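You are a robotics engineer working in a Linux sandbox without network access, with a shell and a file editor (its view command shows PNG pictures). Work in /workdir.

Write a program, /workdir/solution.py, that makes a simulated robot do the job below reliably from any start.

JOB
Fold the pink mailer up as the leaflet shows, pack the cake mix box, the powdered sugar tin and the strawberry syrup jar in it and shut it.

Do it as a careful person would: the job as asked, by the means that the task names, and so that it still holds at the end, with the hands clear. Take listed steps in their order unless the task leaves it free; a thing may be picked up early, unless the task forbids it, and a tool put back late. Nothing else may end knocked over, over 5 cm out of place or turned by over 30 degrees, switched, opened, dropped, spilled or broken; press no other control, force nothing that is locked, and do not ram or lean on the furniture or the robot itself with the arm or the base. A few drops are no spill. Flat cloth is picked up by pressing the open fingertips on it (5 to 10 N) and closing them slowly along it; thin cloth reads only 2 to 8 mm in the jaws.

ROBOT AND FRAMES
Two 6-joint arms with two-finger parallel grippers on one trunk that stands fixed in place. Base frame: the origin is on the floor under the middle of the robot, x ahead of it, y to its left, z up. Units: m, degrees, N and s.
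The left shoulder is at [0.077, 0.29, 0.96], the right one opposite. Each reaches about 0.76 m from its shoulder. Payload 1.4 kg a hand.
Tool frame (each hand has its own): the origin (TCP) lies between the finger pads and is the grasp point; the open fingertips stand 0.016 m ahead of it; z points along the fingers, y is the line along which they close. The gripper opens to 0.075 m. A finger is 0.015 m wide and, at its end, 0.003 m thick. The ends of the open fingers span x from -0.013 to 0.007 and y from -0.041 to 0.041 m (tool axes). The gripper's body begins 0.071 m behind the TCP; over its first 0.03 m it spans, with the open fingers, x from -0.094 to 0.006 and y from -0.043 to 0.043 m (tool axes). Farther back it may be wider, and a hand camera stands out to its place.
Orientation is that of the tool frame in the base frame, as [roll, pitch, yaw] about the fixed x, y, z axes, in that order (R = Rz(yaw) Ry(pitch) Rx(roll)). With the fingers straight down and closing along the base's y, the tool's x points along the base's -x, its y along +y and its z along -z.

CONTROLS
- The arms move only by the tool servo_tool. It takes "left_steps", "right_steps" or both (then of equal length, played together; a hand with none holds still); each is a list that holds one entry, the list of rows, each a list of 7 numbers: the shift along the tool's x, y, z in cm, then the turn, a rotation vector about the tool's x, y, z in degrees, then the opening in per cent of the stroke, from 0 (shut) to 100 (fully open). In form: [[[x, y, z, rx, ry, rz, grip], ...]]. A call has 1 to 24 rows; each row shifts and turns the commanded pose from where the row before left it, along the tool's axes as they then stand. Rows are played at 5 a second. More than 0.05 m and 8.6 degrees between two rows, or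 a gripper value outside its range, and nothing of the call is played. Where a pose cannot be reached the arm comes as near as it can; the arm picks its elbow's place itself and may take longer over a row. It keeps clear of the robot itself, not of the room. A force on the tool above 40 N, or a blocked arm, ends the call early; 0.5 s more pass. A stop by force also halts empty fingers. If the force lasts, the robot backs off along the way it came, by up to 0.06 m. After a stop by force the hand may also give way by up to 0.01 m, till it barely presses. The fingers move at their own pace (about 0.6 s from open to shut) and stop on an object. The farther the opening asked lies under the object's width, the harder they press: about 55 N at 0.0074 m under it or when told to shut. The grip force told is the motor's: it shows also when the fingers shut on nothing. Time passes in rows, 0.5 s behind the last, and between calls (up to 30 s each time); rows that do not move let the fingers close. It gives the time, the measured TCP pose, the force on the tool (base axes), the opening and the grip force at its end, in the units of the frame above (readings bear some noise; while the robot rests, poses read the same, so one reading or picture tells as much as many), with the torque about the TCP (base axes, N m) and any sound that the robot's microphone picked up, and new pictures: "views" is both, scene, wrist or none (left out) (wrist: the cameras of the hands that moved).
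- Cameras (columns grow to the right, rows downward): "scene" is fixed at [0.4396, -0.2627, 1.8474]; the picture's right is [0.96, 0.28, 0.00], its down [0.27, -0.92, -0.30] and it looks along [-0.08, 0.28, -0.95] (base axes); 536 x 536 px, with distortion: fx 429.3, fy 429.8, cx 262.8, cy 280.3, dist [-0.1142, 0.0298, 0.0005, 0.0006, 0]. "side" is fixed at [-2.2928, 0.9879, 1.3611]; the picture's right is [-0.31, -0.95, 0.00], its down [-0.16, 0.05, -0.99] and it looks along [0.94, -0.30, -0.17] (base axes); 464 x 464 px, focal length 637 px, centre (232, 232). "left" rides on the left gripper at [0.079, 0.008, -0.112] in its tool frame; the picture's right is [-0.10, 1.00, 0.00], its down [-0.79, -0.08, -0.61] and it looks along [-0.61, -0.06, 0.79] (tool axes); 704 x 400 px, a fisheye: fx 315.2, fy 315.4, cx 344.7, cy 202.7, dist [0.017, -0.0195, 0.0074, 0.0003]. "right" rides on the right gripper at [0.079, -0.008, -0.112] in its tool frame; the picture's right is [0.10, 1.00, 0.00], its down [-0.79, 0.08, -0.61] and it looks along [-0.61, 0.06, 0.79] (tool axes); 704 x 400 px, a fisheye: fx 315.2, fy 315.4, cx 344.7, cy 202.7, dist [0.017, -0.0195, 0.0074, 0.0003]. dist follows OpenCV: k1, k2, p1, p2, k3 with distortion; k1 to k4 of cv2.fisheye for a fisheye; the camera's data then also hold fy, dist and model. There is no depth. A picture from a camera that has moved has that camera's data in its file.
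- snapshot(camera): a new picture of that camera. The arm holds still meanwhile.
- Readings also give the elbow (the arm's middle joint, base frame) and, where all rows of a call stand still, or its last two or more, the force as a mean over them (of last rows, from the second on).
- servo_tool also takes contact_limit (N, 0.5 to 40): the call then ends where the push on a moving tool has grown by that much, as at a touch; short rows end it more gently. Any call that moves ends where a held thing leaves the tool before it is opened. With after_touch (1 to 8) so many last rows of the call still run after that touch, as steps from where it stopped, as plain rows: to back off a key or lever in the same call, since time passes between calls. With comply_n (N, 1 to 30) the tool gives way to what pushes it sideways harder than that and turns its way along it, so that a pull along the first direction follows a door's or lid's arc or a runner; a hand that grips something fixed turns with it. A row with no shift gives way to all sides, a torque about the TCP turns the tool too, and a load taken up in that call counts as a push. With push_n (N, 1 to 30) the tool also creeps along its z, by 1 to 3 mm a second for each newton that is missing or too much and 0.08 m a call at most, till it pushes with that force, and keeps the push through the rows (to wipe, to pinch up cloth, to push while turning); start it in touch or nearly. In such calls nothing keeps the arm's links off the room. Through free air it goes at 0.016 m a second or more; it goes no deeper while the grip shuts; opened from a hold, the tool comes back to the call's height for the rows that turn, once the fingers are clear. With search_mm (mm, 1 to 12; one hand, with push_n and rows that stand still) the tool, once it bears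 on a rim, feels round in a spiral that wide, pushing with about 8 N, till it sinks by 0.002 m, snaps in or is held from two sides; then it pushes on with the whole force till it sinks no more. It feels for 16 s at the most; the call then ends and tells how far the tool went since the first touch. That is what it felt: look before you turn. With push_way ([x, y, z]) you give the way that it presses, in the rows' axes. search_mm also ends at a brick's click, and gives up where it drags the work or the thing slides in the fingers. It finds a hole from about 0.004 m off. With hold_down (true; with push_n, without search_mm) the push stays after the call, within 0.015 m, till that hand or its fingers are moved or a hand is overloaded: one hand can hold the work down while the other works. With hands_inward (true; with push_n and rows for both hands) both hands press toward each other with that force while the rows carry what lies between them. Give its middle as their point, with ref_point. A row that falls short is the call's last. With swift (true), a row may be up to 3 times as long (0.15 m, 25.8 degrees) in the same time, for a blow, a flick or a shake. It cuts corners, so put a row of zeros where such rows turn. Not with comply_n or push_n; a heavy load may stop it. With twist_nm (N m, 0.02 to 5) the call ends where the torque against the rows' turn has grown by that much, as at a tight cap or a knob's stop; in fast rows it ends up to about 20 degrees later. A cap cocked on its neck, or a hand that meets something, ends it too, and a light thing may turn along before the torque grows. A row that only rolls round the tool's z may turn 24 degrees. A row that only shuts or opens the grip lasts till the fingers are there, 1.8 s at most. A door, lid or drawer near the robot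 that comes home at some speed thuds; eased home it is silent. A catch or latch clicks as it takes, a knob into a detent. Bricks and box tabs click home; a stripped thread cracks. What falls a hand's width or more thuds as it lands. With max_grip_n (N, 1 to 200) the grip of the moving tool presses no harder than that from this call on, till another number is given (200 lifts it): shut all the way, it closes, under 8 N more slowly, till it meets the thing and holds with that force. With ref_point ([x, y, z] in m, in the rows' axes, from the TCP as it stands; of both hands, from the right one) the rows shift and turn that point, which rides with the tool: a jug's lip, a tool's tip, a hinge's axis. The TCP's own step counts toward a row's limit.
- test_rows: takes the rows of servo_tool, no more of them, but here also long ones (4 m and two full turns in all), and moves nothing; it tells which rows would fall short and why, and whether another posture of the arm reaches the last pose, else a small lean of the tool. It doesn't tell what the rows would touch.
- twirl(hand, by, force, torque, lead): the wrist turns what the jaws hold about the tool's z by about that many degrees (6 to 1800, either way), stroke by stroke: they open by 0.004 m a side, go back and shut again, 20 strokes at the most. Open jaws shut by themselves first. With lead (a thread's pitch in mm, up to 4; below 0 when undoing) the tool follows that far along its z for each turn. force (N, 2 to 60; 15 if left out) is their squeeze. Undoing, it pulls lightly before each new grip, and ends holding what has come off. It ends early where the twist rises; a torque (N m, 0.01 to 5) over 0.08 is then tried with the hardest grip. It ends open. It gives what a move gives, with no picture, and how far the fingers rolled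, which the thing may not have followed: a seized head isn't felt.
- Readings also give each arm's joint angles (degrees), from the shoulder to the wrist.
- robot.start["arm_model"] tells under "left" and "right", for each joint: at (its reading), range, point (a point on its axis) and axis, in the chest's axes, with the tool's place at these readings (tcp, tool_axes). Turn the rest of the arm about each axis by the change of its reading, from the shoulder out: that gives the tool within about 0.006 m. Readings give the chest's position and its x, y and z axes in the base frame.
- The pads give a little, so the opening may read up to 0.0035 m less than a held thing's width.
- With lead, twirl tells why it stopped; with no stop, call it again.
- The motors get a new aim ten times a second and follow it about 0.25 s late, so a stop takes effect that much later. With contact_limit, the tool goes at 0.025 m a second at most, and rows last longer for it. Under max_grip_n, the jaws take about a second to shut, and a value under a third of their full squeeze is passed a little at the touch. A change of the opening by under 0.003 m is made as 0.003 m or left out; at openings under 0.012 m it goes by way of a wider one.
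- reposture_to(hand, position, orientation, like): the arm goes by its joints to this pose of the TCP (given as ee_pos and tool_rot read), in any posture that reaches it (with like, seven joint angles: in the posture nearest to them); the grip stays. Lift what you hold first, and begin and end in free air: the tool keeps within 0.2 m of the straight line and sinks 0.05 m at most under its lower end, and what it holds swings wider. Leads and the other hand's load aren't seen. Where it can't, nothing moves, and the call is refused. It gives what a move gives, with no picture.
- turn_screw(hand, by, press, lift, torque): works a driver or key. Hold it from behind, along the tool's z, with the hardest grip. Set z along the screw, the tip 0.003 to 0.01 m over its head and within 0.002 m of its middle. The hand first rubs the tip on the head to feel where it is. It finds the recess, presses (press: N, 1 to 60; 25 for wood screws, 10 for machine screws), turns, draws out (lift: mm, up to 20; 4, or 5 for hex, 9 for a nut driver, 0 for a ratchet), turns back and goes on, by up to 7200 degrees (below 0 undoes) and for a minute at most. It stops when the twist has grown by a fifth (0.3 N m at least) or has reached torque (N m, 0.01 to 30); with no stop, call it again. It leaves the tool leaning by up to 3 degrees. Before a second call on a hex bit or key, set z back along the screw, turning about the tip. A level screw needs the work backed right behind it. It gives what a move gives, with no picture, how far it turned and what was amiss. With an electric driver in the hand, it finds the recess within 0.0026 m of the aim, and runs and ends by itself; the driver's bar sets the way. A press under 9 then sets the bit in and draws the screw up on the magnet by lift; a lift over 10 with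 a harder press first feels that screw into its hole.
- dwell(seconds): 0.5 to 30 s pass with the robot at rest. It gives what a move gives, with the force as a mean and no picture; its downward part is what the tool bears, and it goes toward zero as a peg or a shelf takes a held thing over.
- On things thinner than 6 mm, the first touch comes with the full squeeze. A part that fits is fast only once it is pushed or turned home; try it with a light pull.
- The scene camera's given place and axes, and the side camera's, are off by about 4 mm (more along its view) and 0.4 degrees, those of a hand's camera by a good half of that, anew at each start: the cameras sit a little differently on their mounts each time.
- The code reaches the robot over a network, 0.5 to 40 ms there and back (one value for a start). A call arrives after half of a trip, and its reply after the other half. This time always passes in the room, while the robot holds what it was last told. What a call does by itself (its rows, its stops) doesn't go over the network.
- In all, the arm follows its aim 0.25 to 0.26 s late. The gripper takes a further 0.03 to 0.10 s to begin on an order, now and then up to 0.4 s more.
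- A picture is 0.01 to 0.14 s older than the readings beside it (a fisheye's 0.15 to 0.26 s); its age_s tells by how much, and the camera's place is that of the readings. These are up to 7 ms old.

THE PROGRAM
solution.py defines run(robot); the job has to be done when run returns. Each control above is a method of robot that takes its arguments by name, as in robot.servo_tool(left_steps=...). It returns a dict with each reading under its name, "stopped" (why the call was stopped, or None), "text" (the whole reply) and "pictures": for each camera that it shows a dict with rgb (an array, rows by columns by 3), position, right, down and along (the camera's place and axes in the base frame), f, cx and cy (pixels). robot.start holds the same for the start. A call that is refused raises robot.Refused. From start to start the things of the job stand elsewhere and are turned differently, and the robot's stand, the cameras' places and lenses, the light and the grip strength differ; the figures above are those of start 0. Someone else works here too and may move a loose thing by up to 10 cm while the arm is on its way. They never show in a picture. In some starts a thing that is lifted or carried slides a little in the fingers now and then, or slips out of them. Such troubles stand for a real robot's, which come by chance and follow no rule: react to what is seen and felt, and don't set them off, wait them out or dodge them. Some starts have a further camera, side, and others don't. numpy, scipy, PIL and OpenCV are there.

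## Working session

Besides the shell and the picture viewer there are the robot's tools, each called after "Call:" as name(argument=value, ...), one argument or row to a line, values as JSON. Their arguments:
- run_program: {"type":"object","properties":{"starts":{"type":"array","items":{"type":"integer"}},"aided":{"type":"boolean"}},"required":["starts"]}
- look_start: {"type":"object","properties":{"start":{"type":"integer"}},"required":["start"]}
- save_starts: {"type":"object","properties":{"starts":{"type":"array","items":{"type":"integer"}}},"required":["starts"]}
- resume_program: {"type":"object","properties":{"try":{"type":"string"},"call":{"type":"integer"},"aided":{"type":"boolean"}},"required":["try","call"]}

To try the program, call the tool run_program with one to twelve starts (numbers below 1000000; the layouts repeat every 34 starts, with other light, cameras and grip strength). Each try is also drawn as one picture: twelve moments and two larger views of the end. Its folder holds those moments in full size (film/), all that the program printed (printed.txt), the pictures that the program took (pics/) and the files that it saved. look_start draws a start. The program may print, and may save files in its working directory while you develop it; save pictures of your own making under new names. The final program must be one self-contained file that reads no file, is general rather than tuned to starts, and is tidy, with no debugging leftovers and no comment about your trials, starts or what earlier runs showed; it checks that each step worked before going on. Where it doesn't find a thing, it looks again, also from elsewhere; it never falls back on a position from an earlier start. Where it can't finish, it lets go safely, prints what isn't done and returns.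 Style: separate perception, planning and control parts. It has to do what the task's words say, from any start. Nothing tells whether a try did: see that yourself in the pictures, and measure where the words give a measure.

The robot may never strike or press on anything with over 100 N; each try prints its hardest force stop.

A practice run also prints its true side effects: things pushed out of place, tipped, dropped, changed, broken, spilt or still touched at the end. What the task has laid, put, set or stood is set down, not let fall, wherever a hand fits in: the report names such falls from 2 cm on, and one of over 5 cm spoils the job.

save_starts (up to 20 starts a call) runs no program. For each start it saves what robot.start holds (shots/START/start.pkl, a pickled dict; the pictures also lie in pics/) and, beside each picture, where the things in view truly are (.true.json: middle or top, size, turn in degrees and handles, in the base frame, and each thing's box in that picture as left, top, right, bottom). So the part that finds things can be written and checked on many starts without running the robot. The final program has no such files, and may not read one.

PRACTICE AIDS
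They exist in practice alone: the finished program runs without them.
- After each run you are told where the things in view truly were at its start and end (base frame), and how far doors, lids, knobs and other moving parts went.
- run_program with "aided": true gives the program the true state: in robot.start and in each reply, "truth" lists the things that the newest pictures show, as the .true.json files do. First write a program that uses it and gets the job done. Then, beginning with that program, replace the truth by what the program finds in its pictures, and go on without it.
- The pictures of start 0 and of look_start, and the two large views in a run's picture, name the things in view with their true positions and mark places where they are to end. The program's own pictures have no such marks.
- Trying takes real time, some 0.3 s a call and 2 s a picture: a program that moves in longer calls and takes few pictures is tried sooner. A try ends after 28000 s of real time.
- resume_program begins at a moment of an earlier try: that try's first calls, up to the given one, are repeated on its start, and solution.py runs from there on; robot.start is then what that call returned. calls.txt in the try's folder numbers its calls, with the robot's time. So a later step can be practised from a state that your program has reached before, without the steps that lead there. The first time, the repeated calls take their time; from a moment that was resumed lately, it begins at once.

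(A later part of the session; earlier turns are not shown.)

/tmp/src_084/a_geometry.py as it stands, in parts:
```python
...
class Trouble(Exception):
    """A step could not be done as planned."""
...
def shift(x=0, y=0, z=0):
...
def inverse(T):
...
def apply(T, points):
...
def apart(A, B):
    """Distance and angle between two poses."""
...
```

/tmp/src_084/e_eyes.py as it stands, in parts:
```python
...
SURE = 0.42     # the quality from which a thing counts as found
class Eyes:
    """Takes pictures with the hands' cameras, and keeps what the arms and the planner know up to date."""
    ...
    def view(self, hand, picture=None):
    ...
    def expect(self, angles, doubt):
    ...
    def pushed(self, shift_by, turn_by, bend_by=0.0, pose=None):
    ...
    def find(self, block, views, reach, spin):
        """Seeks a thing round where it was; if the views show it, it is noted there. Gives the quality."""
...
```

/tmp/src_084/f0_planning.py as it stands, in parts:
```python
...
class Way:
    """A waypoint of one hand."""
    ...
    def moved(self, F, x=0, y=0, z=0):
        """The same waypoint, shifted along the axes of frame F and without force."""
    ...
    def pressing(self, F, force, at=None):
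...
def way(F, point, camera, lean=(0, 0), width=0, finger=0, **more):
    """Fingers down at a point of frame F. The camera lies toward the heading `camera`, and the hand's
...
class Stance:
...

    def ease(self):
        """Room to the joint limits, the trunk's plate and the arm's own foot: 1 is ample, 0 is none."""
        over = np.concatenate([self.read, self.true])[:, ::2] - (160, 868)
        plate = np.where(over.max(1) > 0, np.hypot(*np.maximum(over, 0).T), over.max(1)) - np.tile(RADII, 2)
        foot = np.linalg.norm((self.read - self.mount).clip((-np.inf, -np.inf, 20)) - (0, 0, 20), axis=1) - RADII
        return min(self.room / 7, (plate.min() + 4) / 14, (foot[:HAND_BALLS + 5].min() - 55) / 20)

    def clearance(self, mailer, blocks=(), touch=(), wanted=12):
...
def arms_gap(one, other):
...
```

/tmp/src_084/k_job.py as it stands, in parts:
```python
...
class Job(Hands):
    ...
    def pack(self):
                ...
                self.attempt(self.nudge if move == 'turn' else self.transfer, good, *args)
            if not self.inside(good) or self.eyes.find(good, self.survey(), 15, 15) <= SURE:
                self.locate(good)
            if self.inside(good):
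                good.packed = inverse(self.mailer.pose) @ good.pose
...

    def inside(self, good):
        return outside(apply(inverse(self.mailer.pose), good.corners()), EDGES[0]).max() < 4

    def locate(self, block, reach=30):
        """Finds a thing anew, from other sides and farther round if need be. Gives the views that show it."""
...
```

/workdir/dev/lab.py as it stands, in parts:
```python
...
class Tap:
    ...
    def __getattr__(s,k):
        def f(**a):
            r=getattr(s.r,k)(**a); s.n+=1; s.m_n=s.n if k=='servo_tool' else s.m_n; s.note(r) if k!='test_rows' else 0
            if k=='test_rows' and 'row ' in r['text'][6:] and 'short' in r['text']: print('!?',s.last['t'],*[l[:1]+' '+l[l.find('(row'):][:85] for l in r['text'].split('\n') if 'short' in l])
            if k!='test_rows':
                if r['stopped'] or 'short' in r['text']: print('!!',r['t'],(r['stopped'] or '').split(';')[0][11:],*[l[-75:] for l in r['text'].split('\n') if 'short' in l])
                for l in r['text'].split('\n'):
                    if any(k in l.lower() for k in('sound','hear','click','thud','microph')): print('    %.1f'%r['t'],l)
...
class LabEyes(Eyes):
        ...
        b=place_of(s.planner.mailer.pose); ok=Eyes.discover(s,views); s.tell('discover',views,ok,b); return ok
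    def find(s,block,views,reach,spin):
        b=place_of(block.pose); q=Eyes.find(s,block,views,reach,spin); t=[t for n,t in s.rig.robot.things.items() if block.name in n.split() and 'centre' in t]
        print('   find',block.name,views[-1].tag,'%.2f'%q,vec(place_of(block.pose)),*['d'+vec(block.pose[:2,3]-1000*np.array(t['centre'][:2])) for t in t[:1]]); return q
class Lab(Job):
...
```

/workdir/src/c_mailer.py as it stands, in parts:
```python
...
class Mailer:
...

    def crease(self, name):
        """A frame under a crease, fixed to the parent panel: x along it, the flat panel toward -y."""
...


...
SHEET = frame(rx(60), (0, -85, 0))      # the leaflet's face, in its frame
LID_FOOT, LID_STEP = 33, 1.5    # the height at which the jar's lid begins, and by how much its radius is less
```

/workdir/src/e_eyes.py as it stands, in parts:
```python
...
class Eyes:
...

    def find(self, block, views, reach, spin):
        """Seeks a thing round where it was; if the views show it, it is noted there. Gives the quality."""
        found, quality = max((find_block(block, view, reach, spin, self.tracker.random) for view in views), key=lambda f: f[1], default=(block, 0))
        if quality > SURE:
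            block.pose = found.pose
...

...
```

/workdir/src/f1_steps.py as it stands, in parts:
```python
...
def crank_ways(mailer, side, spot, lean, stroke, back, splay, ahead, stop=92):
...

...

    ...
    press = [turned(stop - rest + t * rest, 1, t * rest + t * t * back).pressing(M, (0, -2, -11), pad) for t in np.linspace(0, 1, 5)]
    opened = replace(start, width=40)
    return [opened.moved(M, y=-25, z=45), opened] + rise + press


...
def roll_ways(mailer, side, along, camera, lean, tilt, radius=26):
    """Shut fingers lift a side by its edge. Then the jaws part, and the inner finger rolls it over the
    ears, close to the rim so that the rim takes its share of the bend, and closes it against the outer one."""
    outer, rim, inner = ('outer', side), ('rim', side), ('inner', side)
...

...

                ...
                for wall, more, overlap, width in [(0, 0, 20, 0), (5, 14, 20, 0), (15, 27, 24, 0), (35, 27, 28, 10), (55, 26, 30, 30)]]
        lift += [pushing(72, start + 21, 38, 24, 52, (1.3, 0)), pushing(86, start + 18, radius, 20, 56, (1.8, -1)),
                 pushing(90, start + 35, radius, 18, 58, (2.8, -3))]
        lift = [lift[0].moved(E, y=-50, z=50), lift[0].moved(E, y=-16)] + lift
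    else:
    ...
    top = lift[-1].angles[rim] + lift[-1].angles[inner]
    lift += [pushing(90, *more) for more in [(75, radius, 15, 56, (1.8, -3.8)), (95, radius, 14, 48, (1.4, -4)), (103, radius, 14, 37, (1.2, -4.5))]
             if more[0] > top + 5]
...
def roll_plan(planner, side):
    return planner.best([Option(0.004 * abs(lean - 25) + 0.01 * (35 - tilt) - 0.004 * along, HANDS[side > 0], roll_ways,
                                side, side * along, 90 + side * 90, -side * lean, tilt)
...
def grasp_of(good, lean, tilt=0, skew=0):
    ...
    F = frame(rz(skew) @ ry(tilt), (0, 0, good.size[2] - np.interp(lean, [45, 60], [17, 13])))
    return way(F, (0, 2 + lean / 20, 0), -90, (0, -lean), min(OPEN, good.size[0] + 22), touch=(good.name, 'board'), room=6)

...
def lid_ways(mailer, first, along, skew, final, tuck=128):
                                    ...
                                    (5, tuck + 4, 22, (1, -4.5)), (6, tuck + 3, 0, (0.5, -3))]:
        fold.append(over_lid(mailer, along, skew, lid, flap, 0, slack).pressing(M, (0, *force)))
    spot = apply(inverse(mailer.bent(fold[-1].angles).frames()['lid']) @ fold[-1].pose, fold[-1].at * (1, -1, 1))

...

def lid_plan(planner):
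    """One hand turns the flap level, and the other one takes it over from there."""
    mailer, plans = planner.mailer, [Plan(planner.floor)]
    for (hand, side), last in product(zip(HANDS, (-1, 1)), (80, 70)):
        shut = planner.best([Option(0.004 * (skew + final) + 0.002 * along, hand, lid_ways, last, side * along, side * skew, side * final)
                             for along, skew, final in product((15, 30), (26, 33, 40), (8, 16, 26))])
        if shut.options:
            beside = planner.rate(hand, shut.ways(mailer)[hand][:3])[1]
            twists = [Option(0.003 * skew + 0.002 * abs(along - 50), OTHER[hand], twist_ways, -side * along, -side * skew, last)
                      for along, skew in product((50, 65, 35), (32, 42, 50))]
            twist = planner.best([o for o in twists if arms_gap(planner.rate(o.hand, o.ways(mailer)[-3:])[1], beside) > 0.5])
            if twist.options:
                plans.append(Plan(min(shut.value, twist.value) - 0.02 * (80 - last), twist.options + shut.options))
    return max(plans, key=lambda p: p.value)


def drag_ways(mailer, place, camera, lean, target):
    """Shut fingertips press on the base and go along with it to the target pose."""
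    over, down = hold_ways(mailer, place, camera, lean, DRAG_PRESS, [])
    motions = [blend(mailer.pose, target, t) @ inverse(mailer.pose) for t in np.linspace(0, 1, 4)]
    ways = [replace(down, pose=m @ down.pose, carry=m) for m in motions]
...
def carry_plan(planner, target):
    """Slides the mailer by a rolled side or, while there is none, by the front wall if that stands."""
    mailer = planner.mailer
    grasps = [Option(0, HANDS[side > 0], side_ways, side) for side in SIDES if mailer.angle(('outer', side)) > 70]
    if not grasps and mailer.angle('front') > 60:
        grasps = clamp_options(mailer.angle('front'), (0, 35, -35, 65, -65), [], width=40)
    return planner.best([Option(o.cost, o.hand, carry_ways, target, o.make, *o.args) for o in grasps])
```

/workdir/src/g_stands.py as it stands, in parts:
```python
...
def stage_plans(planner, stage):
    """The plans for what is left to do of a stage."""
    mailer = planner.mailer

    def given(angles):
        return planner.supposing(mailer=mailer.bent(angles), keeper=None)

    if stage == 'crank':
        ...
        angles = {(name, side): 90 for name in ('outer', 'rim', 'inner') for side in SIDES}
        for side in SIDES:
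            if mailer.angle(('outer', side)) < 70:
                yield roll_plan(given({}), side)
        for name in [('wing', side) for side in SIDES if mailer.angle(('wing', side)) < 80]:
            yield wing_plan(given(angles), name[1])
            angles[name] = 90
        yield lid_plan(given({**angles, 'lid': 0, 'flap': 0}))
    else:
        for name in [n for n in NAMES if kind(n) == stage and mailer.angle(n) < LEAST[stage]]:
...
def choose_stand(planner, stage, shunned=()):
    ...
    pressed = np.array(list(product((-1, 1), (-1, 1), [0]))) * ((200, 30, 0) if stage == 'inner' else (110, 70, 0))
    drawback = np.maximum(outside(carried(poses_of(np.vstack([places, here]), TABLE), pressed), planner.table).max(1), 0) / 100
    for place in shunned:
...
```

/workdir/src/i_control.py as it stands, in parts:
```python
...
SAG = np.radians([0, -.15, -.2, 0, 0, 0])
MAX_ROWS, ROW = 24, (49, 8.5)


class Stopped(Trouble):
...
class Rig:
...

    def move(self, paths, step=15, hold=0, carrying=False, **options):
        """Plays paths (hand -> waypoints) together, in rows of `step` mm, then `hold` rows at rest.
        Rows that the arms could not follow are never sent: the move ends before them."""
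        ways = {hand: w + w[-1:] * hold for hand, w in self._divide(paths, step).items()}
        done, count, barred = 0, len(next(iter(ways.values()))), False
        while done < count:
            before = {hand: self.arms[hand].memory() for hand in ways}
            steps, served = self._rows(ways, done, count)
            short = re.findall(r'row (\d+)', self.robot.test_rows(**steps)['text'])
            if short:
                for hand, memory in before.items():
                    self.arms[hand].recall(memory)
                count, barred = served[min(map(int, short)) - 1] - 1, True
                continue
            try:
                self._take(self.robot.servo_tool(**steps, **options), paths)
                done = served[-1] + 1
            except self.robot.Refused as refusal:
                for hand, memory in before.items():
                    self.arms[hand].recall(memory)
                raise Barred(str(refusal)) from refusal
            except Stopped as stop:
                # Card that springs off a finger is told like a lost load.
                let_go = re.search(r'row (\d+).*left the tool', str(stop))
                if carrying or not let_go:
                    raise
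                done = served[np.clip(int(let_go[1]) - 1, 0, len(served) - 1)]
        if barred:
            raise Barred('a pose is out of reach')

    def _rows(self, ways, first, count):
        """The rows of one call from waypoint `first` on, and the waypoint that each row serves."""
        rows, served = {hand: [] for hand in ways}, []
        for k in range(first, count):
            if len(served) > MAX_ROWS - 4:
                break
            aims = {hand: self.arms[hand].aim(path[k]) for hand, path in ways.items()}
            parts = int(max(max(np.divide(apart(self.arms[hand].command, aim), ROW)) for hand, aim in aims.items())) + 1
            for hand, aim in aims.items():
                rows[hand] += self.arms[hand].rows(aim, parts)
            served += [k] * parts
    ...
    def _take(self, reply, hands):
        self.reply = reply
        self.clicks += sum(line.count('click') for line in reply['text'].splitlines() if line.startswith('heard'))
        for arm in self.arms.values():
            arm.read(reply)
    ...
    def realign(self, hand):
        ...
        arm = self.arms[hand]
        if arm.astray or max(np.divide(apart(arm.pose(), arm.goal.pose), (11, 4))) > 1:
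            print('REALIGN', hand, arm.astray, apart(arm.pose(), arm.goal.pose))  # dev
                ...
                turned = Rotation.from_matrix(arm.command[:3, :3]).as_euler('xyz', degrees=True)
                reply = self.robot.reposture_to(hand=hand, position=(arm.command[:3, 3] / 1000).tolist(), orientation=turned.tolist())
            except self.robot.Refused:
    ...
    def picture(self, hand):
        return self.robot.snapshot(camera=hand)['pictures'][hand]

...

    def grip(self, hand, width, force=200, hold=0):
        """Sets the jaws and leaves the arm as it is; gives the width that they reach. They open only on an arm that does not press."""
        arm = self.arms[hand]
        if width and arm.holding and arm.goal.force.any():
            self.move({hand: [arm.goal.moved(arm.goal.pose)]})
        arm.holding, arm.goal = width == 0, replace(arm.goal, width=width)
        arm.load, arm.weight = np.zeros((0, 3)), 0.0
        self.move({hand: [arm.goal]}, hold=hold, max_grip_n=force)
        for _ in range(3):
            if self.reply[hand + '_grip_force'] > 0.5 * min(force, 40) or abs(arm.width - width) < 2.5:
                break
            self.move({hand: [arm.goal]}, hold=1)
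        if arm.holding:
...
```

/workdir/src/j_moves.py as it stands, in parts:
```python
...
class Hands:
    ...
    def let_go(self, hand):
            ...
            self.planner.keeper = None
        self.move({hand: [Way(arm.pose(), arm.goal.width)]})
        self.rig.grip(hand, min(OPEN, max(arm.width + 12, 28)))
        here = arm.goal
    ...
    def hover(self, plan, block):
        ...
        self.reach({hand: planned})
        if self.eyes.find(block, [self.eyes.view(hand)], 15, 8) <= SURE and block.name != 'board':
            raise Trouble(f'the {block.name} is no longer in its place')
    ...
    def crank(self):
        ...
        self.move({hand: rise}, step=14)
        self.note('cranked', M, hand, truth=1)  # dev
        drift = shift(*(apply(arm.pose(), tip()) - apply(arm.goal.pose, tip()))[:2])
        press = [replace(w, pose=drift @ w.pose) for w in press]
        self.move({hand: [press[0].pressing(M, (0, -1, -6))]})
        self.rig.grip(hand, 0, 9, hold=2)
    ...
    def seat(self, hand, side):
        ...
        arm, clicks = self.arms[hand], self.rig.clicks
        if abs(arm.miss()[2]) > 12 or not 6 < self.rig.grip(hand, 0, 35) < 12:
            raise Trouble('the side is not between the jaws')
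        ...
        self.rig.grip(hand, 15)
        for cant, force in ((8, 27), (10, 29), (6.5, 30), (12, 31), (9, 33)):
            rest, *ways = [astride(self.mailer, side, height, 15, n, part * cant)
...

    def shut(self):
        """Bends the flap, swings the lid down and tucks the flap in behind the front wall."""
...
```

View /workdir/v/m.png

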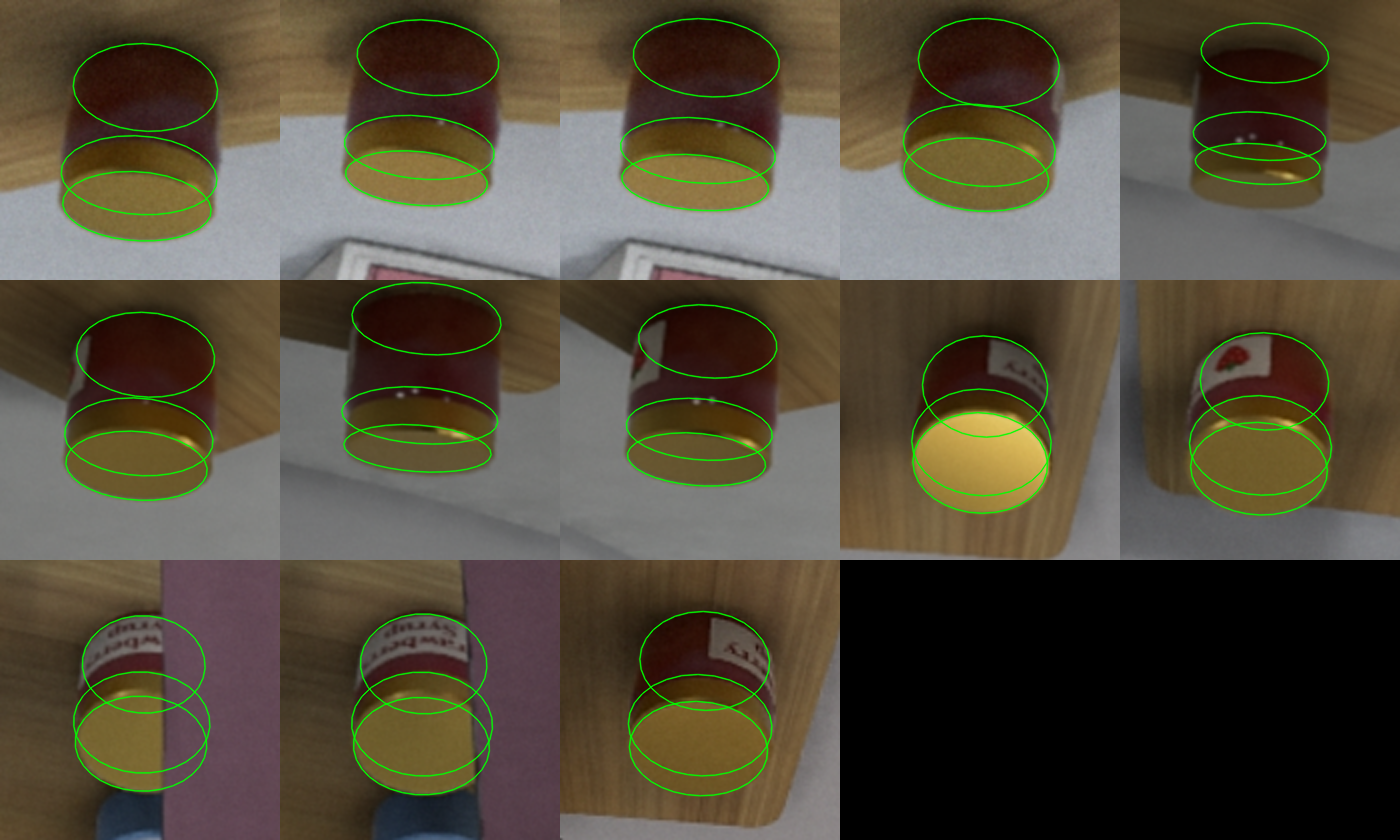

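```bash
cd /workdir && for d in runs/084_*; do echo "# $d"; grep -E "closed|pressed|heard|roll[LR]|seat[LR]" $d/log.txt | sed -E 's/ +/ /g; s/ -[0-9]+ //; s/cam-?[0-9]+ //; s/pressed [LR] //; s/\| .* ([0-9.]+\/[0-9.]+\/[0-9.]+)/\1/; s/\|//; s/closed.*w([0-9]+) [LR] e.*w[0-9]+/closed w\1/; s/ w1[456]//; s/[0-9.]+ heard://; s/[0-9.]+\/([0-9.]+\/)/\1/' | tr '\n' ';' | sed 's/roll/\nroll/g' | cut -c1-420; echo; done 2>/dev/null | grep -v "^$"
```

```text
# runs/084_start102
rollR 0.39 (262,0,8) lean(35,-25); closed w13  r.ri=69 r.in=108;  click, click; e(1,-5,-8) F(-5,0,22) 94.2/270.1;
rollL -0.30 (-266,0,4) lean(-35,-25); closed w13  l.ri=50 l.in=125; e(7,-1,-2) F(3,3,7) 53.7/267.3; e(6,-3,-2) F(4,-1,10) 58.3/269.9; e(3,-4,-2) F(2,0,11)  57.9/269.4; e(7,-5,-3) F(6,0,8)  58.8/270.0; e(3,-5,-2) F(4,1,9)  59.5/270.0;
# runs/084_start111
rollR 0.62 (264,0,5) lean(35,-25);
rollR 0.63 (162,0,99) lean(20,-32); closed w13  r.ri=47 r.in=126; e(-3,-5,-6) F(-6,0,19) w13 60.2/267.4; e(-3,-6,-7) F(-6,0,26) 60.5/269.9; e(-1,-6,-7) F(-3,1,25) 68.0/269.9; e(-3,-6,-7) F(-6,0,25) 60.9/270.0; e(-2,-7,-8) F(-6,-1,27) 67.2/269.9;
rollR -0.24 (132,0,62) lean(20,-25);
rollR 0.78 (136,0,87) lean(20,-32);
# runs/084_start114
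rollR 0.64 (264,0,4) lean(35,-25); closed w12  r.ri=70 r.in=107; e(-5,-4,-8) F(-5,1,22)  69.7/267.0; e(-5,-3,-8) F(-7,2,25) 69.5/268.4; e(-1,-5,-8) F(-4,0,26)  69.5/268.4;  click, click; e(-4,-4,-10) F(-6,1,26) 80.8/270.1;
rollL 0.64 (-263,0,6) lean(-35,-25); closed w13  l.ri=80 l.in=99; e(2,-5,-4) F(5,2,19) 94.0/270.2; e(3,-5,-4) F(7,2,19)  94.8/270.0; e(0,-6,-4) F(4,2,22)  93.8/270.1; e(4,-5,-5) F(8,1,22)  94.8/270.0; e(1,-6,-5) F(6,2,22)  94.8/270.0;seatL 1.00 (-104,10,20) lean(0,-34); e(3,-5,-5) F(7,1,17)  94.3/270.0; e(4,-5,-5) F(7,2,18)  94.8/270.0; e(0,-7,-5) F(5,1,21)  93.7/270.1; e(4,-5,-6) F(8,2,20) 93.5/270.0; e(2,-5,-5) F(5
# runs/084_start117
# runs/084_start119
rollR 0.66 (263,0,7) lean(35,-32); closed  r.ri=72 r.in=103; e(-3,-5,-5) F(-7,-1,23) 69.4/268.8;  click, click; e(-2,-6,-7) F(-8,-1,23) 88.9/269.9;
rollL 0.58 (-263,0,7) lean(-35,-32); closed  M(392,50,-94) r.ou=90 l.ri=71 l.in=104;  click, click; e(2,-2,-5) F(5,2,20) 94.7/270.1;
# runs/084_start125
rollR 0.34 (263,0,5) lean(35,-25); closed w13  M(399,117,-89) r.ri=52 r.in=122; e(-2,-3,-8) F(-5,0,21) 74.3/269.0; e(-2,-4,-7) F(-7,0,23) 64.5/270.1;  click, click; e(0,-5,-9) F(-3,-1,23) 84.2/270.0;
rollL 0.69 (-263,0,7) lean(-35,-25); closed w12  l.ri=53 l.in=123;  click, click; e(2,0,0) F(4,0,23) 88.5/270.0;
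# runs/084_start126
rollR 0.60 (263,0,5) lean(35,-32); closed  M(397,131,-87) r.ri=75 r.in=96;
rollR 0.53 (95,0,108) lean(20,-25); closed w12  r.in=107;  click, click; e(-3,-2,-10) F(-6,1,20) 82.3/269.5;
rollL 0.55 (-265,0,6) lean(-28,-32); closed  l.ou=90 l.ri=71 l.in=104;  click, click; e(2,-5,-3) F(6,0,23) 94.1/270.0;
# runs/084_start127
rollR 0.64 (262,0,9) lean(35,-32);
rollR 0.62 (262,0,13) lean(35,-32); closed w12  r.ri=70 r.in=107; e(-3,0,-2) F(-4,1,24)  69.7/266.0; e(2,-3,-3) F(-6,0,26) 69.4/268.6; e(6,-4,-4) F(-2,1,28) 69.4/268.6;  click, click; e(5,-4,-6) F(-7,0,28) 80.7/270.2;
rollL 0.68 (-262,0,8) lean(-35,-25); closed  l.ri=71 l.in=104;  click, click; e(2,-6,-4) F(5,-1,24) 94.4/270.1;
# runs/084_start130
rollR 0.70 (264,0,4) lean(35,-25); closed  r.ri=48 r.in=125; e(-3,-1,-5) F(-5,1,23) 56.5/267.3; e(-2,-3,-8) F(-7,1,25) 78.9/269.9;  click, click; e(0,-5,-9) F(-4,1,26) 93.7/270.1;
rollL 0.38 (-266,0,4) lean(-35,-32); closed w13  l.ri=69 l.in=110;
rollL 0.64 (-145,0,79) lean(-20,-25);
rollL 0.74 (-154,-12,92) lean(-20,-25); closed w13  l.ri=53;  click, click; e(3,-3,-5) F(7,1,18) 80.2/269.9;
# runs/084_start132
rollR 0.64 (263,0,6) lean(35,-25); closed w13  M(402,101,-87) r.ri=51 r.in=123; e(-3,-3,-6) F(-7,1,22) 69.5/268.4;  click, click; e(-3,-4,-7) F(-7,1,23) 81.4/269.5;
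rollL 0.78 (-263,0,7) lean(-35,-25); closed w13  l.ri=53 l.in=123;  click, click; e(2,-2,-1) F(6,-1,23) 81.4/270.0;
```

```bash
cd /workdir && PYTHONPATH=tools python3 - <<'E'
from ed import *
edit('src/c_mailer.py',("LID_STEP = 33, 1.5 ","LID_STEP = 33, 1.8 "))
# ---- eyes
edit('src/e_eyes.py',
('''    def find(self, block, views, reach, spin):
        """Seeks a thing round where it was; if the views show it, it is noted there. Gives the quality."""
        found, quality = max((find_block(block, view, reach, spin, self.tracker.random) for view in views), key=lambda f: f[1], default=(block, 0))
''','''    def find(self, block, views, reach, spin, rise=0):
        """Seeks a thing round where it was; if the views show it, it is noted there. Gives the quality,
        with an allowance for a thing in the box, whose walls shade and hide a part of it."""
        found, quality = max((find_block(block, view, reach, spin, self.tracker.random, rise) for view in views), key=lambda f: f[1], default=(block, 0))
        quality *= 1.7 if block.name in PLACES and self.planner.mailer.holds(found) else 1
'''))
edit('dev/lab.py',("    def find(s,block,views,reach,spin):","    def find(s,block,views,*a):"),("q=Eyes.find(s,block,views,reach,spin)","q=Eyes.find(s,block,views,*a)"),
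("vec(place_of(block.pose)),*['d'","vec(np.r_[place_of(block.pose),block.pose[2,3]-740]),*['d'"),
("""                for l in r['text'].split('\\n'):
                    if any(k in l.lower() for k in('sound','hear','click','thud','microph')): print('    %.1f'%r['t'],l)
""","""            for l in r['text'].split('\\n'):
                if any(k in l.lower() for k in('sound','hear','click','thud','microph')): print('    %.1f'%s.last['t'],k[:4],l)
"""))
edit('src/c_mailer.py',('''    def crease(self, name):''','''    def holds(self, block):
        """Whether a thing stands on the base."""
        return outside(apply(inverse(self.pose), block.corners()), EDGES[0]).max() < 4

    def crease(self, name):'''))
# ---- planning
edit('src/f0_planning.py',
('''    def ease(self):
        """Room to the joint limits, the trunk's plate and the arm's own foot: 1 is ample, 0 is none."""
''','''    def ease(self):
        """Room to the joint limits and to the robot's body: 1 is ample, 0 is none."""
        return min(self.room / 7, self.body_room())

    def body_room(self):
        """Room to the trunk's plate and to the arm's own foot."""
'''),
("        return min(self.room / 7, (plate.min() + 4) / 14,","        return min((plate.min() + 4) / 14,"))
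edit('src/f1_steps.py',
("""        lift += [pushing(72, start + 21, 38, 24, 52, (1.3, 0)), pushing(86, start + 18, radius, 20, 56, (1.8, -1)),
                 pushing(90, start + 35, radius, 18, 58, (2.8, -3))]
""","""        lift += [pushing(wall, start + more, *rest) for wall, more, *rest in [
            (72, 21, 41, 26, 40, (1.3, 0.2)), (48, 10, 38, 33, 30, (0.3, -0.3)), (46, 10, radius - 3, 35, 30, (0.2, -1)), (70, 15, radius - 3, 27, 44, (1.4, -0.4)),
            (86, 17, radius - 2, 20, 56, (1.9, -1)), (90, 35, radius - 1, 18, 58, (2.8, -3))]]
"""),
("[(75, radius, 15, 56, (1.8, -3.8)), (95, radius, 14, 48, (1.4, -4)),","[(75, radius, 15, 56, (2.3, -3.8)), (95, radius, 14, 48, (1.8, -4)),"),
('''    ears, close to the rim so that the rim takes its share of the bend, and closes it against the outer one."""''',
 '''    ears and closes it against the outer one. It pushes close to the rim, so that the rim takes its share of
    the bend; to slide there, it lets the side spring back a little."""'''),
("Option(0.004 * abs(lean - 25) + 0.01 * (35 - tilt)","Option(0.02 * (32 - lean) + 0.01 * (35 - tilt)"),
("return way(F, (0, 2 + lean / 20, 0), -90,","return way(F, (0, 1.5 + lean / 7, 0), -90,"),
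("""    opened = replace(start, width=40)
""","""    out = 22 * cos(min(mailer.angle(name), 90))
    opened = replace(start, width=40 + 2 * out).moved(M, x=side * out)
"""),
("""    \"\"\"Slides the mailer by a rolled side or, while there is none, by the front wall if that stands.\"\"\"
    mailer = planner.mailer
    grasps = [Option(0, HANDS[side > 0], side_ways, side) for side in SIDES if mailer.angle(('outer', side)) > 70]
    if not grasps and mailer.angle('front') > 60:
        grasps = clamp_options(mailer.angle('front'), (0, 35, -35, 65, -65), [], width=40)
""","""    \"\"\"Slides the mailer by a rolled side that no wing stands over, or else by the front wall if that stands.\"\"\"
    mailer = planner.mailer
    rolled = [side for side in SIDES if mailer.angle(('outer', side)) > 70]
    grasps = [Option(0, HANDS[side > 0], side_ways, side) for side in rolled if mailer.angle(('wing', side)) < 15]
    if len(rolled) != 1 and mailer.angle('front') > 60:
        size = (52, 24) if rolled else (45, 40)
        grasps += [Option(o.cost + 0.1 * len(rolled), o.hand, o.make, *o.args) for o in clamp_options(mailer.angle('front'), (0, 35, -35, 65, -65), [], *size)]
"""),
("""        fold.append(over_lid(mailer, along, skew, lid, flap, 0, slack).pressing(M, (0, *force)))
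""","""        fold.append(over_lid(mailer, along, skew, lid, max(flap, first + 3), 0, slack).pressing(M, (0, *force)))
"""))
sub('src/f1_steps.py','def lid_plan(','def drag_ways(','''def lid_plan(planner):
    """One hand turns the flap level, unless it rests so, and the other one takes it over from there."""
    mailer, plans = planner.mailer, [Plan(planner.floor)]
    level = mailer.angle('flap') > 62
    for (hand, side), last in product(zip(HANDS, (-1, 1)), [min(mailer.angle('flap'), 120)] if level else (80, 70)):
        shut = planner.best([Option(0.004 * (skew + final) + 0.002 * along, hand, lid_ways, last, side * along, side * skew, side * final)
                             for along, skew, final in product((15, 30), (26, 33, 40), (8, 16, 26))])
        if level:
            plans.append(shut)
        elif shut.options:
            beside = planner.rate(hand, shut.ways(mailer)[hand][:3])[1]
            twists = [Option(0.003 * skew + 0.002 * abs(along - 50), OTHER[hand], twist_ways, -side * along, -side * skew, last)
                      for along, skew in product((50, 65, 35), (32, 42, 50))]
            twist = planner.best([o for o in twists if arms_gap(planner.rate(o.hand, o.ways(mailer)[-3:])[1], beside) > 0.5])
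            if twist.options:
                plans.append(Plan(min(shut.value, twist.value) - 0.02 * (80 - last), twist.options + shut.options))
    return max(plans, key=lambda p: p.value)


''')
edit('src/g_stands.py',
('''    """The plans for what is left to do of a stage."""''','''    """The plans for what is left to do of a stage. Those for the erected box count for less after the first, as it is easily moved."""'''),
("""    def given(angles):
        return planner.supposing(mailer=mailer.bent(angles), keeper=None)
""","""    def given(angles, later=False):
        return planner.supposing(mailer=mailer.bent(angles), keeper=None, floor=max(planner.floor, 0.2) if later else planner.floor)
"""),
("""        for side in SIDES:
            if mailer.angle(('outer', side)) < 70:
                yield roll_plan(given({}), side)
        for name in [('wing', side) for side in SIDES if mailer.angle(('wing', side)) < 80]:
            yield wing_plan(given(angles), name[1])
            angles[name] = 90
        yield lid_plan(given({**angles, 'lid': 0, 'flap': 0}))
""","""        sides = [side for side in SIDES if mailer.angle(('outer', side)) < 70]
        wings = [side for side in SIDES if mailer.angle(('wing', side)) < LEAST['wing']]
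        for side in sides:
            yield roll_plan(given({}), side)
        for side in wings:
            yield wing_plan(given(angles, sides or side != wings[0]), side)
            angles['wing', side] = 90
        yield lid_plan(given(angles, sides or wings))
"""),
("planner.table).max(1), 0) / 100","planner.table).max(1), 0) / (250 if stage == 'box' else 100)"))
# ---- control
sub('src/i_control.py','    def move(self, paths','    def _rows(','''    def move(self, paths, step=15, hold=0, carrying=False, **options):
        """Plays paths (hand -> waypoints) together, in rows of `step` mm, then `hold` rows at rest. Rows that the
        arms could not follow are never sent: the path gives way a little there, or else the move ends before them."""
        ways = {hand: w + w[-1:] * hold for hand, w in self._divide(paths, step).items()}
        done, count, dodges = 0, len(next(iter(ways.values()))), 0
        while done < count:
            before = {hand: self.arms[hand].memory() for hand in ways}
            steps, served = self._rows(ways, done, count)
            short = re.findall(r'(?m)^(left|right).*?\\(row (\\d+): (.*)', self._call('test_rows', **steps)['text'])
            if short:
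                for hand, memory in before.items():
                    self.arms[hand].recall(memory)
                hand, row, cause = min(short, key=lambda s: int(s[1]))
                k, dodges = served[int(row) - 1], dodges + 1
                if dodges > MAX_DODGES:
                    count = k - 1
                else:
                    away = shift(*DODGE * self._escape(hand, {h: w[k] for h, w in ways.items()}, cause))
                    ways[hand][k:] = [replace(w, pose=away @ w.pose) for w in ways[hand][k:]]
                continue
            try:
                self._take(self._call('servo_tool', **steps, **options), paths)
                done = served[-1] + 1
            except self.robot.Refused as refusal:
                for hand, memory in before.items():
                    self.arms[hand].recall(memory)
                raise Barred(str(refusal)) from refusal
            except Stopped as stop:
                # Card that springs off a finger is told like a lost load.
                let_go = re.search(r'row (\\d+).*left the tool', str(stop))
                if carrying or not let_go:
                    raise
                done = served[np.clip(int(let_go[1]) - 1, 0, len(served) - 1)]
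        if dodges > MAX_DODGES:
            raise Barred('a pose is out of reach')

    def _escape(self, hand, goals, cause):
        """The direction in which a hand's goal gains the most of the room that it lacks."""
        w, other = goals[hand], self.arms[OTHER[hand]]
        beside = [Stance(other, goals.get(other.hand, other.goal))]

        def room(by):
            stance = Stance(self.arms[hand], replace(w, pose=shift(*by) @ w.pose))
            return arms_gap([stance], beside) if 'other arm' in cause else stance.body_room() if 'body' in cause else stance.room

        return unit(np.array([room(by) - room(-by) for by in 4 * np.eye(3)]))

    def _call(self, control, **arguments):
        reply = getattr(self.robot, control)(**arguments)
        self.clicks += sum(line.count('click') for line in reply['text'].splitlines() if line.startswith('heard'))
        return reply

''')
edit('src/i_control.py',
("MAX_ROWS, ROW = 24, (49, 8.5)\n","MAX_ROWS, ROW = 24, (49, 8.5)\nMAX_DODGES, DODGE = 4, 4        # so often a path may give way to the robot's own body, by so many mm\n"),
("""        self.clicks += sum(line.count('click') for line in reply['text'].splitlines() if line.startswith('heard'))
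        for arm in self.arms.values():""","""        for arm in self.arms.values():"""),
("self.robot.reposture_to(hand=hand,","self._call('reposture_to', hand=hand,"),
("self.robot.snapshot(camera=hand)","self._call('snapshot', camera=hand)"),
("(11, 4))) > 1:","(15, 4))) > 1:"),
("""        if width and arm.holding and arm.goal.force.any():
            self.move({hand: [arm.goal.moved(arm.goal.pose)]})
""","""        if width and arm.holding:
            if arm.goal.force.any():
                self.move({hand: [arm.goal.moved(arm.goal.pose)]})
            if apart(arm.command, read_pose(self.reply, hand))[1] > 2.2:
                self.relax(hand)
"""),
("""    def grip(self, hand, width""","""    def relax(self, hand):
        \"\"\"Tells a hand to stay just where it is.\"\"\"
        arm = self.arms[hand]
        arm.restart(arm.command)
        self.move({hand: [arm.goal]})

    def grip(self, hand, width"""),
("""        self.move({hand: [arm.goal]}, hold=hold, max_grip_n=force)
""","""        try:
            self.move({hand: [arm.goal]}, hold=hold, max_grip_n=force)
        except Stopped:
            self.move({hand: [arm.goal]}, hold=hold, max_grip_n=force)
"""))
edit('src/j_moves.py',
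("        self.move({hand: [Way(arm.pose(), arm.goal.width)]})\n","        self.move({hand: [arm.goal.moved(arm.goal.pose)]}) if arm.goal.force.any() else None\n        self.rig.relax(hand)\n"),
("[self.eyes.view(hand)], 15, 8) <= SURE and","[self.eyes.view(hand)], 20, 8, 7 * (block.name != 'board')) <= SURE and"),
("""        self.note('cranked', M, hand, truth=1)  # dev
""","""        self.note('cranked', M, hand, truth=1)  # dev
        self.eyes.pushed(15, 5, 3, rise[-1].carry @ M)
        self.eyes.expect({'back': 25}, 12)
"""),
("not 6 < self.rig.grip(hand, 0, 35) < 12:","not 6 < self.rig.grip(hand, 0, 35) < 16:"),
("((8, 27), (10, 29), (6.5, 30), (12, 31), (9, 33))","((9, 27), (11.5, 29), (13.5, 30), (7, 32), (15.5, 31), (4, 33))"))
sub('src/j_moves.py','    def shut(self):',None,'''    def twist(self, plan):
        """Turns the flap level, and hands it over to the hand that will shut the lid. Gives that hand and its waypoints."""
        (other, turning), = self.approach(lambda _: Plan(plan.value, plan.options[:1])).items()
        hand, ways, M = OTHER[other], plan.options[1].ways(self.mailer), self.mailer.pose
        self.move({other: [turning[1]]}, hold=1)
        self.rig.settle([other], 2)
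        if self.rig.grip(other, 0) < 1.2:
            raise Trouble('the jaws missed the flap')
        self.move({other: turning[2:-2]}, step=15, hold=2)
        self.note('twist', M, other, truth=1)  # dev
        self.eyes.expect(turning[-3].angles, 5)
        self.go({hand: ways[0]})
        self.move({hand: [ways[1]]}, hold=1, max_grip_n=200)
        self.rig.settle([hand], 2)
        self.move({hand: [ways[2]], other: [turning[-3].moved(M)]}, step=6, hold=1)
        self.rig.grip(other, turning[-2].width)
        self.move({other: turning[-1:]}, step=20)
        self.note('alone', M, hand, other, truth=1)  # dev
        self.go({other: PARKED[other]})
        return hand, ways

    def shut(self):
        """Bends the flap, swings the lid down and tucks the flap in behind the front wall."""
        plan = lid_plan(self.planner)
        if len(plan.options) == 2:
            hand, ways = self.twist(plan)
        else:
            (hand, ways), = self.approach(lambda _: plan).items()
            self.move({hand: ways[1:3]}, step=8, hold=1, max_grip_n=200)
        M = self.mailer.pose
        for part in [ways[3:5], ways[5:7], ways[7:9]] + [[w] for w in ways[9:-1] + [ways[-2].pressing(M, (0, 0, -15))]]:
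            self.move({hand: part}, step=8, hold=1)
            self.note('tuck', M, hand, truth=1)  # dev
            if self.arms[hand].miss()[2] < -30:
                raise Trouble('the lid does not go down')
        self.move({hand: [ways[-2].moved(M), ways[-1]]})
        self.eyes.expect({'lid': 90, 'flap': 90}, 3)
''')
edit('src/k_job.py',
("            if not self.inside(good) or self.eyes","            if not self.mailer.holds(good) or self.eyes"),
("            if self.inside(good):","            if self.mailer.holds(good):"),
("""    def inside(self, good):
        return outside(apply(inverse(self.mailer.pose), good.corners()), EDGES[0]).max() < 4

""",""))
E
grep -n "tuck" runs/084_start1{19,32}/log.txt | cut -d: -f3- | cut -c1-100; grep -n -A42 "    def shaken" src/d_perception.py | cut -d- -f2- | cut -c1-190
```

```text
     tuck  L e(-1,-6,-7) F(0,-1,4) w68 | fr=89 li=4 fl=117
     tuck  L e(0,5,-6) F(0,3,1) w36 | fl=138
     tuck  L e(-3,3,1) F(1,3,1) w35 | M(388,54,-93) ba=91 li=25
     tuck  L e(-2,2,4) F(0,2,2) w35 | li=39
     tuck  L e(-2,0,-1) F(-1,-1,4) w38 | li=54 fl=135
     tuck  L e(-2,-1,-2) F(0,0,3) w41 | li=66 fl=127
     tuck  L e(-2,0,-2) F(0,1,0) w46 | fl=114
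     tuck  L e(-1,3,1) F(-1,0,2) w50 | li=68 fl=104
     tuck  L e(-1,3,-1) F(-1,0,2) w56 | li=78 fl=99
     tuck  L e(-1,2,-1) F(1,3,2) w59 | li=89 fl=91
     tuck  L e(-3,-4,-6) F(2,2,7) w59 | li=91 fl=89
     tuck  L e(-3,0,-6) F(1,-1,3) w68 | li=4 fl=121
     tuck  L e(-3,6,-6) F(1,3,1) w33 | fl=140
     tuck  L e(-4,3,1) F(1,3,2) w34 | M(372,65,-89) ba=91 li=26 fl=138
     tuck  L e(-4,1,3) F(0,-1,4) w35 | li=40 fl=136
     tuck  L e(-3,-2,-2) F(1,-1,4) w36 | li=57 fl=133
     tuck  L e(-3,-3,-4) F(1,1,3) w42 | li=68 fl=123
     tuck  L e(-3,-2,-3) F(0,0,0) w47 | fl=108
     tuck  L e(-3,1,0) F(-1,-1,2) w50 | fl=104
     tuck  L e(-2,2,-1) F(-1,-1,2) w56 | li=79 fl=99
     tuck  L e(-3,2,-1) F(0,1,2) w56 | li=89 fl=91
     tuck  L e(-4,-4,-5) F(0,3,6) w56 | li=91 fl=89
272:    def shaken(self, shift_by, turn_by, bend_by=0.0, pose=None):
        """Allows for the mailer having been pushed, to about `pose` if that is given."""
        if pose is not None:
            self.state[:3] = *pose[:2, 3], heading(pose)
        doubt = np.r_[shift_by, shift_by, turn_by, [bend_by * (name not in self.locked) for name in NAMES[1:]]]
        self.cov[np.diag_indices(len(doubt))] += doubt ** 2

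    def bent(self, name, angle, doubt):
        """Forgets what was known of a crease, and expects it at this angle."""
        k = 2 + NAMES.index(name)
        self.cov[k] = self.cov[:, k] = 0
        self.state[k], self.cov[k, k] = angle, doubt ** 2

    def lock(self, names):
        """These creases stand square for good."""
        for name in names:
            self.bent(name, 90, 0.3)
            self.locked.add(name)

    def anchor(self):
        """Ties the room's frame to the left arm's foot, so that it cannot drift from under what was found in it."""
        k = np.array([0, 6, 7])
        ties = self.ERRORS['left'].start + k
        self.cov -= self.cov[:, ties] @ np.linalg.solve(self.cov[np.ix_(ties, ties)] + np.diag(ARM_DRIFT[k] ** 2), self.cov[ties])

    def fit(self, views, guess, prior, cov):
        """The state and covariance that the views lead to from a prior, searched from `guess`."""
        state, information = guess.copy(), 0
        for widest, tries, reach in ((1, 8, 50), (0.5, 3, 25), (0.15, 0, 10), (0.03, 0, 6)):
            outlines = [o for o in (self.outline(view, None, state) for view in views) if len(o.at)]
            if not outlines:
                break
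            nudged = [(s, self.mailer(s)) for s in state + np.diag(self.NUDGE)]
            slopes = np.hstack([[((o.pixels(mailer, self.camera(o.view, s)) - o.at) * o.normal).sum(1) for s, mailer in nudged]
                                for o in outlines]).T / self.NUDGE
            offsets, strengths = map(np.vstack, zip(*[o.candidates(reach) for o in outlines]))
            noise = np.hypot(0.7, 0.5 / np.concatenate([o.pixel for o in outlines]))
            starts = [(0 * state, widest), (0 * state, widest / 3)]
            starts += [(widest * change, widest / 2) for change in self.random.multivariate_normal(0 * state, cov, tries)]
            change, information = match_edges(slopes, offsets, strengths, noise, cov, prior - state, starts)
            state += change
        cov = np.linalg.inv(np.linalg.inv(cov) + information)
        return state, (cov + cov.T) / 2
```

```bash
cd /workdir && sed -n '/^    def correct/,/^    def support/p' src/d_perception.py; sed -n '/^class Tracker/,/^    def shaken/p' src/d_perception.py; head -22 src/a_geometry.py
```

```text
    def correct(self, views, loose=(), reach=130, spin=35):
        """Takes in what the views show, and tells whether the mailer was made out in them. The `loose`
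        creases may stand at any angle; if need be, the mailer is sought up to `reach` and `spin` away."""
        for view in views:
            k = np.arange(len(self.cov))[self.ERRORS[view.arm.hand]]
            self.cov[k, k] += ARM_DRIFT ** 2
        results = []
        for attempt in range(7):
            prior, cov = self.state.copy(), self.cov.copy()
            guess = self.random.multivariate_normal(prior, cov * (attempt > 0))
            if attempt % 2:
                guess = prior = self.search(views[attempt // 2:][:1] or views, reach, spin)
                cov[:3, :3] += np.diag([25, 25, 6]) ** 2
            state, after = self.fit(views, guess, prior, cov)
            for name in loose:
                k, angle = 2 + NAMES.index(name), self.scan(views, name, state)
                if abs(angle - state[k]) > 5:
                    state[k] = prior[k] = angle
                    state, after = self.fit(views, state, prior, cov)
            found, due = np.transpose([self.support([view], None, state) for view in views])
            results.append(((found - 0.55 * due).sum() - 10 * (attempt % 2), ((found + 8) / (due + 8)).min(), found.sum(), state, after))
            _, share, count, state, after = max(results, key=lambda r: r[0])
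            if count > 40 and share > (0.85 if attempt < 2 else 0.75):
                break
        if count > 30 and share > 0.62:
            self.state, self.cov = state, after
            return True
        return False

    def support(self, views, panels=None, state=None):
class Tracker:
    """Keeps the mailer's place, its creases' angles and the errors of both arms in one estimate with a
    covariance, and corrects it by the edges that the hands' cameras show."""

    ERRORS = {hand: slice(len(NAMES) + 2 + 15 * k, len(NAMES) + 17 + 15 * k) for k, hand in enumerate(HANDS)}
    NUDGE = np.r_[.1, .1, .02, [.1] * (len(NAMES) - 1), ARM_DOUBT / 200, ARM_DOUBT / 200]

    def __init__(self):
        self.state = np.r_[350, 0, -90, np.zeros(len(NAMES) + 29)]
        self.cov = np.diag(np.r_[20, 20, 4, [.3] * (len(NAMES) - 1), ARM_DOUBT, ARM_DOUBT] ** 2)
        self.random = np.random.default_rng(0)
        self.locked = set()     # creases that can no longer move

    def mailer(self, state=None):
        state = self.state if state is None else state
        return Mailer(frame(rz(state[2]), (*state[:2], TABLE)), dict(zip(NAMES[1:], state[3:])))

    def camera(self, view, state=None):
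        return view.camera((self.state if state is None else state)[self.ERRORS[view.arm.hand]])

    def outline(self, view, panels=None, state=None):
        return Outline(view, self.mailer(state), self.camera(view, state), panels)

    def shaken(self, shift_by, turn_by, bend_by=0.0, pose=None):
"""Fold the pink mailer as its leaflet shows, pack the three goods in it and shut it.

Parts: geometry, models of robot and mailer, perception, planning, control, the steps of the job.
Lengths are in millimetres and angles in degrees, except for joint angles (radians).
"""
import re
from copy import copy
from dataclasses import dataclass, field, replace
from heapq import heappop, heappush
from itertools import product

import cv2
import numpy as np
from scipy.optimize import least_squares
from scipy.spatial import ConvexHull
from scipy.spatial.distance import cdist
from scipy.spatial.transform import Rotation


class Trouble(Exception):
    """A step could not be done as planned."""
```

```bash
cd /workdir && sed -n '/^class Outline/,/^def match_edges/p' src/d_perception.py; sed -n '/^PANELS/,/^class Mailer/p' src/c_mailer.py | head -50
```

```text
class Outline:
    """The points of the mailer's rim where a view should show pink end: at a step to some other colour,
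    or at the thin grey band of a cut edge in front of more pink."""

    def __init__(self, view, mailer, camera, panels=None):
        frames, eye = np.array(list(mailer.frames().values())), camera[:3, 3]
        points = rim_points(frames)
        seen = read_map(view.free, view.project(apply(inverse(camera), points))) > 0.99
        index = np.flatnonzero(seen & (True if panels is None else np.isin(RIM_PANEL, panels)))
        points, panel, R = points[index], RIM_PANEL[index], frames[RIM_PANEL[index], :3, :3]
        along, up, ray = np.einsum('kij,kj->ki', R, RIM_ALONG[index]), R[:, :, 2], unit(points - eye)
        out, across, far = np.cross(along, up), np.cross(along, ray), np.linalg.norm(points - eye, axis=1)
        steep = np.linalg.norm(across, axis=1) > 0.3
        across = unit(across) * np.sign((across * out).sum(1))[:, None]
        pixel, half = far / view.focal[0], np.abs((up * across).sum(1)) * CARD / 2
        aside = across * (half + 3.5 * pixel)[:, None]
        middle, inside, beyond = np.split(cast(frames, eye, np.vstack([points, points - aside, points + aside])), 3, axis=1)
        middle[panel, np.arange(len(panel))] = np.inf
        backed, cut = np.isfinite(beyond.min(0)), RIM_CUT[index] & ((out * ray).sum(1) < 0)
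        usable = (steep & (middle.min(0) > far - 5) & np.isfinite(inside.min(0)) & (far > 50) &
                  (~backed | (cut & (half > 0.8 * pixel) & (beyond.min(0) > far - 5))))
        band = backed & (half < 3 * pixel)
        points = points + across * (half * np.where(band, 0, np.where(cut, -1, 1)))[:, None]
        self.view, self.panel, self.band = view, panel[usable], band[usable]
        self.pixel, self.half = pixel[usable], (half / pixel)[usable]
        self.local = np.einsum('kji,kj->ki', R, points - frames[panel, :3, 3])[usable]
        self.at = self.pixels(mailer, camera)
        tangent = unit(view.project(apply(inverse(camera), (points + along)[usable])) - self.at)[:, ::-1] * (1, -1)
        outward = view.project(apply(inverse(camera), (points + across)[usable])) - self.at
        self.normal = tangent * np.sign((tangent * outward).sum(1))[:, None]

    def pixels(self, mailer, camera):
        frames = (inverse(camera) @ np.array(list(mailer.frames().values())))[self.panel]
        return self.view.project(np.einsum('kij,kj->ki', frames[:, :3, :3], self.local) + frames[:, :3, 3])

    def responses(self, reach):
        """For each point and each whole offset along its normal, how much the picture there looks as it should."""
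        line = self.at[:, None] + self.normal[:, None] * np.arange(-reach, reach + 1)[:, None]

        def beside(image, offset):
            return read_map(image, line + (self.normal * np.reshape(offset, (-1, 1)))[:, None])

        view, wide = self.view, self.half + 2.5
        step = (beside(view.contrast, -2) - beside(view.contrast, 2)) * (1 - 0.9 * beside(view.pink, 3.5))
        band = 1.4 * (np.minimum(beside(view.contrast, -wide), beside(view.contrast, wide)) - beside(view.contrast, 0))
        return np.where(self.band[:, None], band, step) * ramp(beside(view.pink, -wide - 1), 0, 0.6) * beside(view.free, 2)

    def candidates(self, reach, count=4):
        """Offsets of the strongest edges along each normal, and their strengths."""
        r = self.responses(reach)
        before, here, after = r[:, :-2], r[:, 1:-1], r[:, 2:]
        peaks = np.where((here >= before) & (here > after) & (here > 0.22), np.minimum(here / 0.6, 1), 0)
        offsets = np.arange(1 - reach, reach) + np.clip(0.5 * (after - before) / (2 * here - before - after + 1e-6), -.5, .5)
        best = np.argsort(-peaks * (1 - 0.3 * np.abs(offsets) / reach), axis=1)[:, :count]
        return np.take_along_axis(offsets, best, 1), np.take_along_axis(peaks, best, 1)

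    def found(self):
        """For each point, whether its edge shows within a few pixels."""
        return self.responses(3).max(1) > 0.22 if len(self.at) else np.zeros(0, bool)


def match_edges(slopes, offsets, strengths, noise, cov, prior, starts):
PANELS = _panels()
NAMES = list(PANELS)


def edge_lines(outline, count=12):
    """Lines (a, b, c) round an outline's hull; a x + b y + c is how far a point lies outside of each."""
    lines = ConvexHull(outline).equations
    return np.resize(lines, (count, 3))


def outside(points, edges):
    """How far points lie outside of an outline that is given by its lines."""
    return (points[..., :2] @ edges[:, :2].T + edges[:, 2]).max(-1)


EDGES = np.array([edge_lines(p.outline) for p in PANELS.values()])


@dataclass
class Mailer:
```

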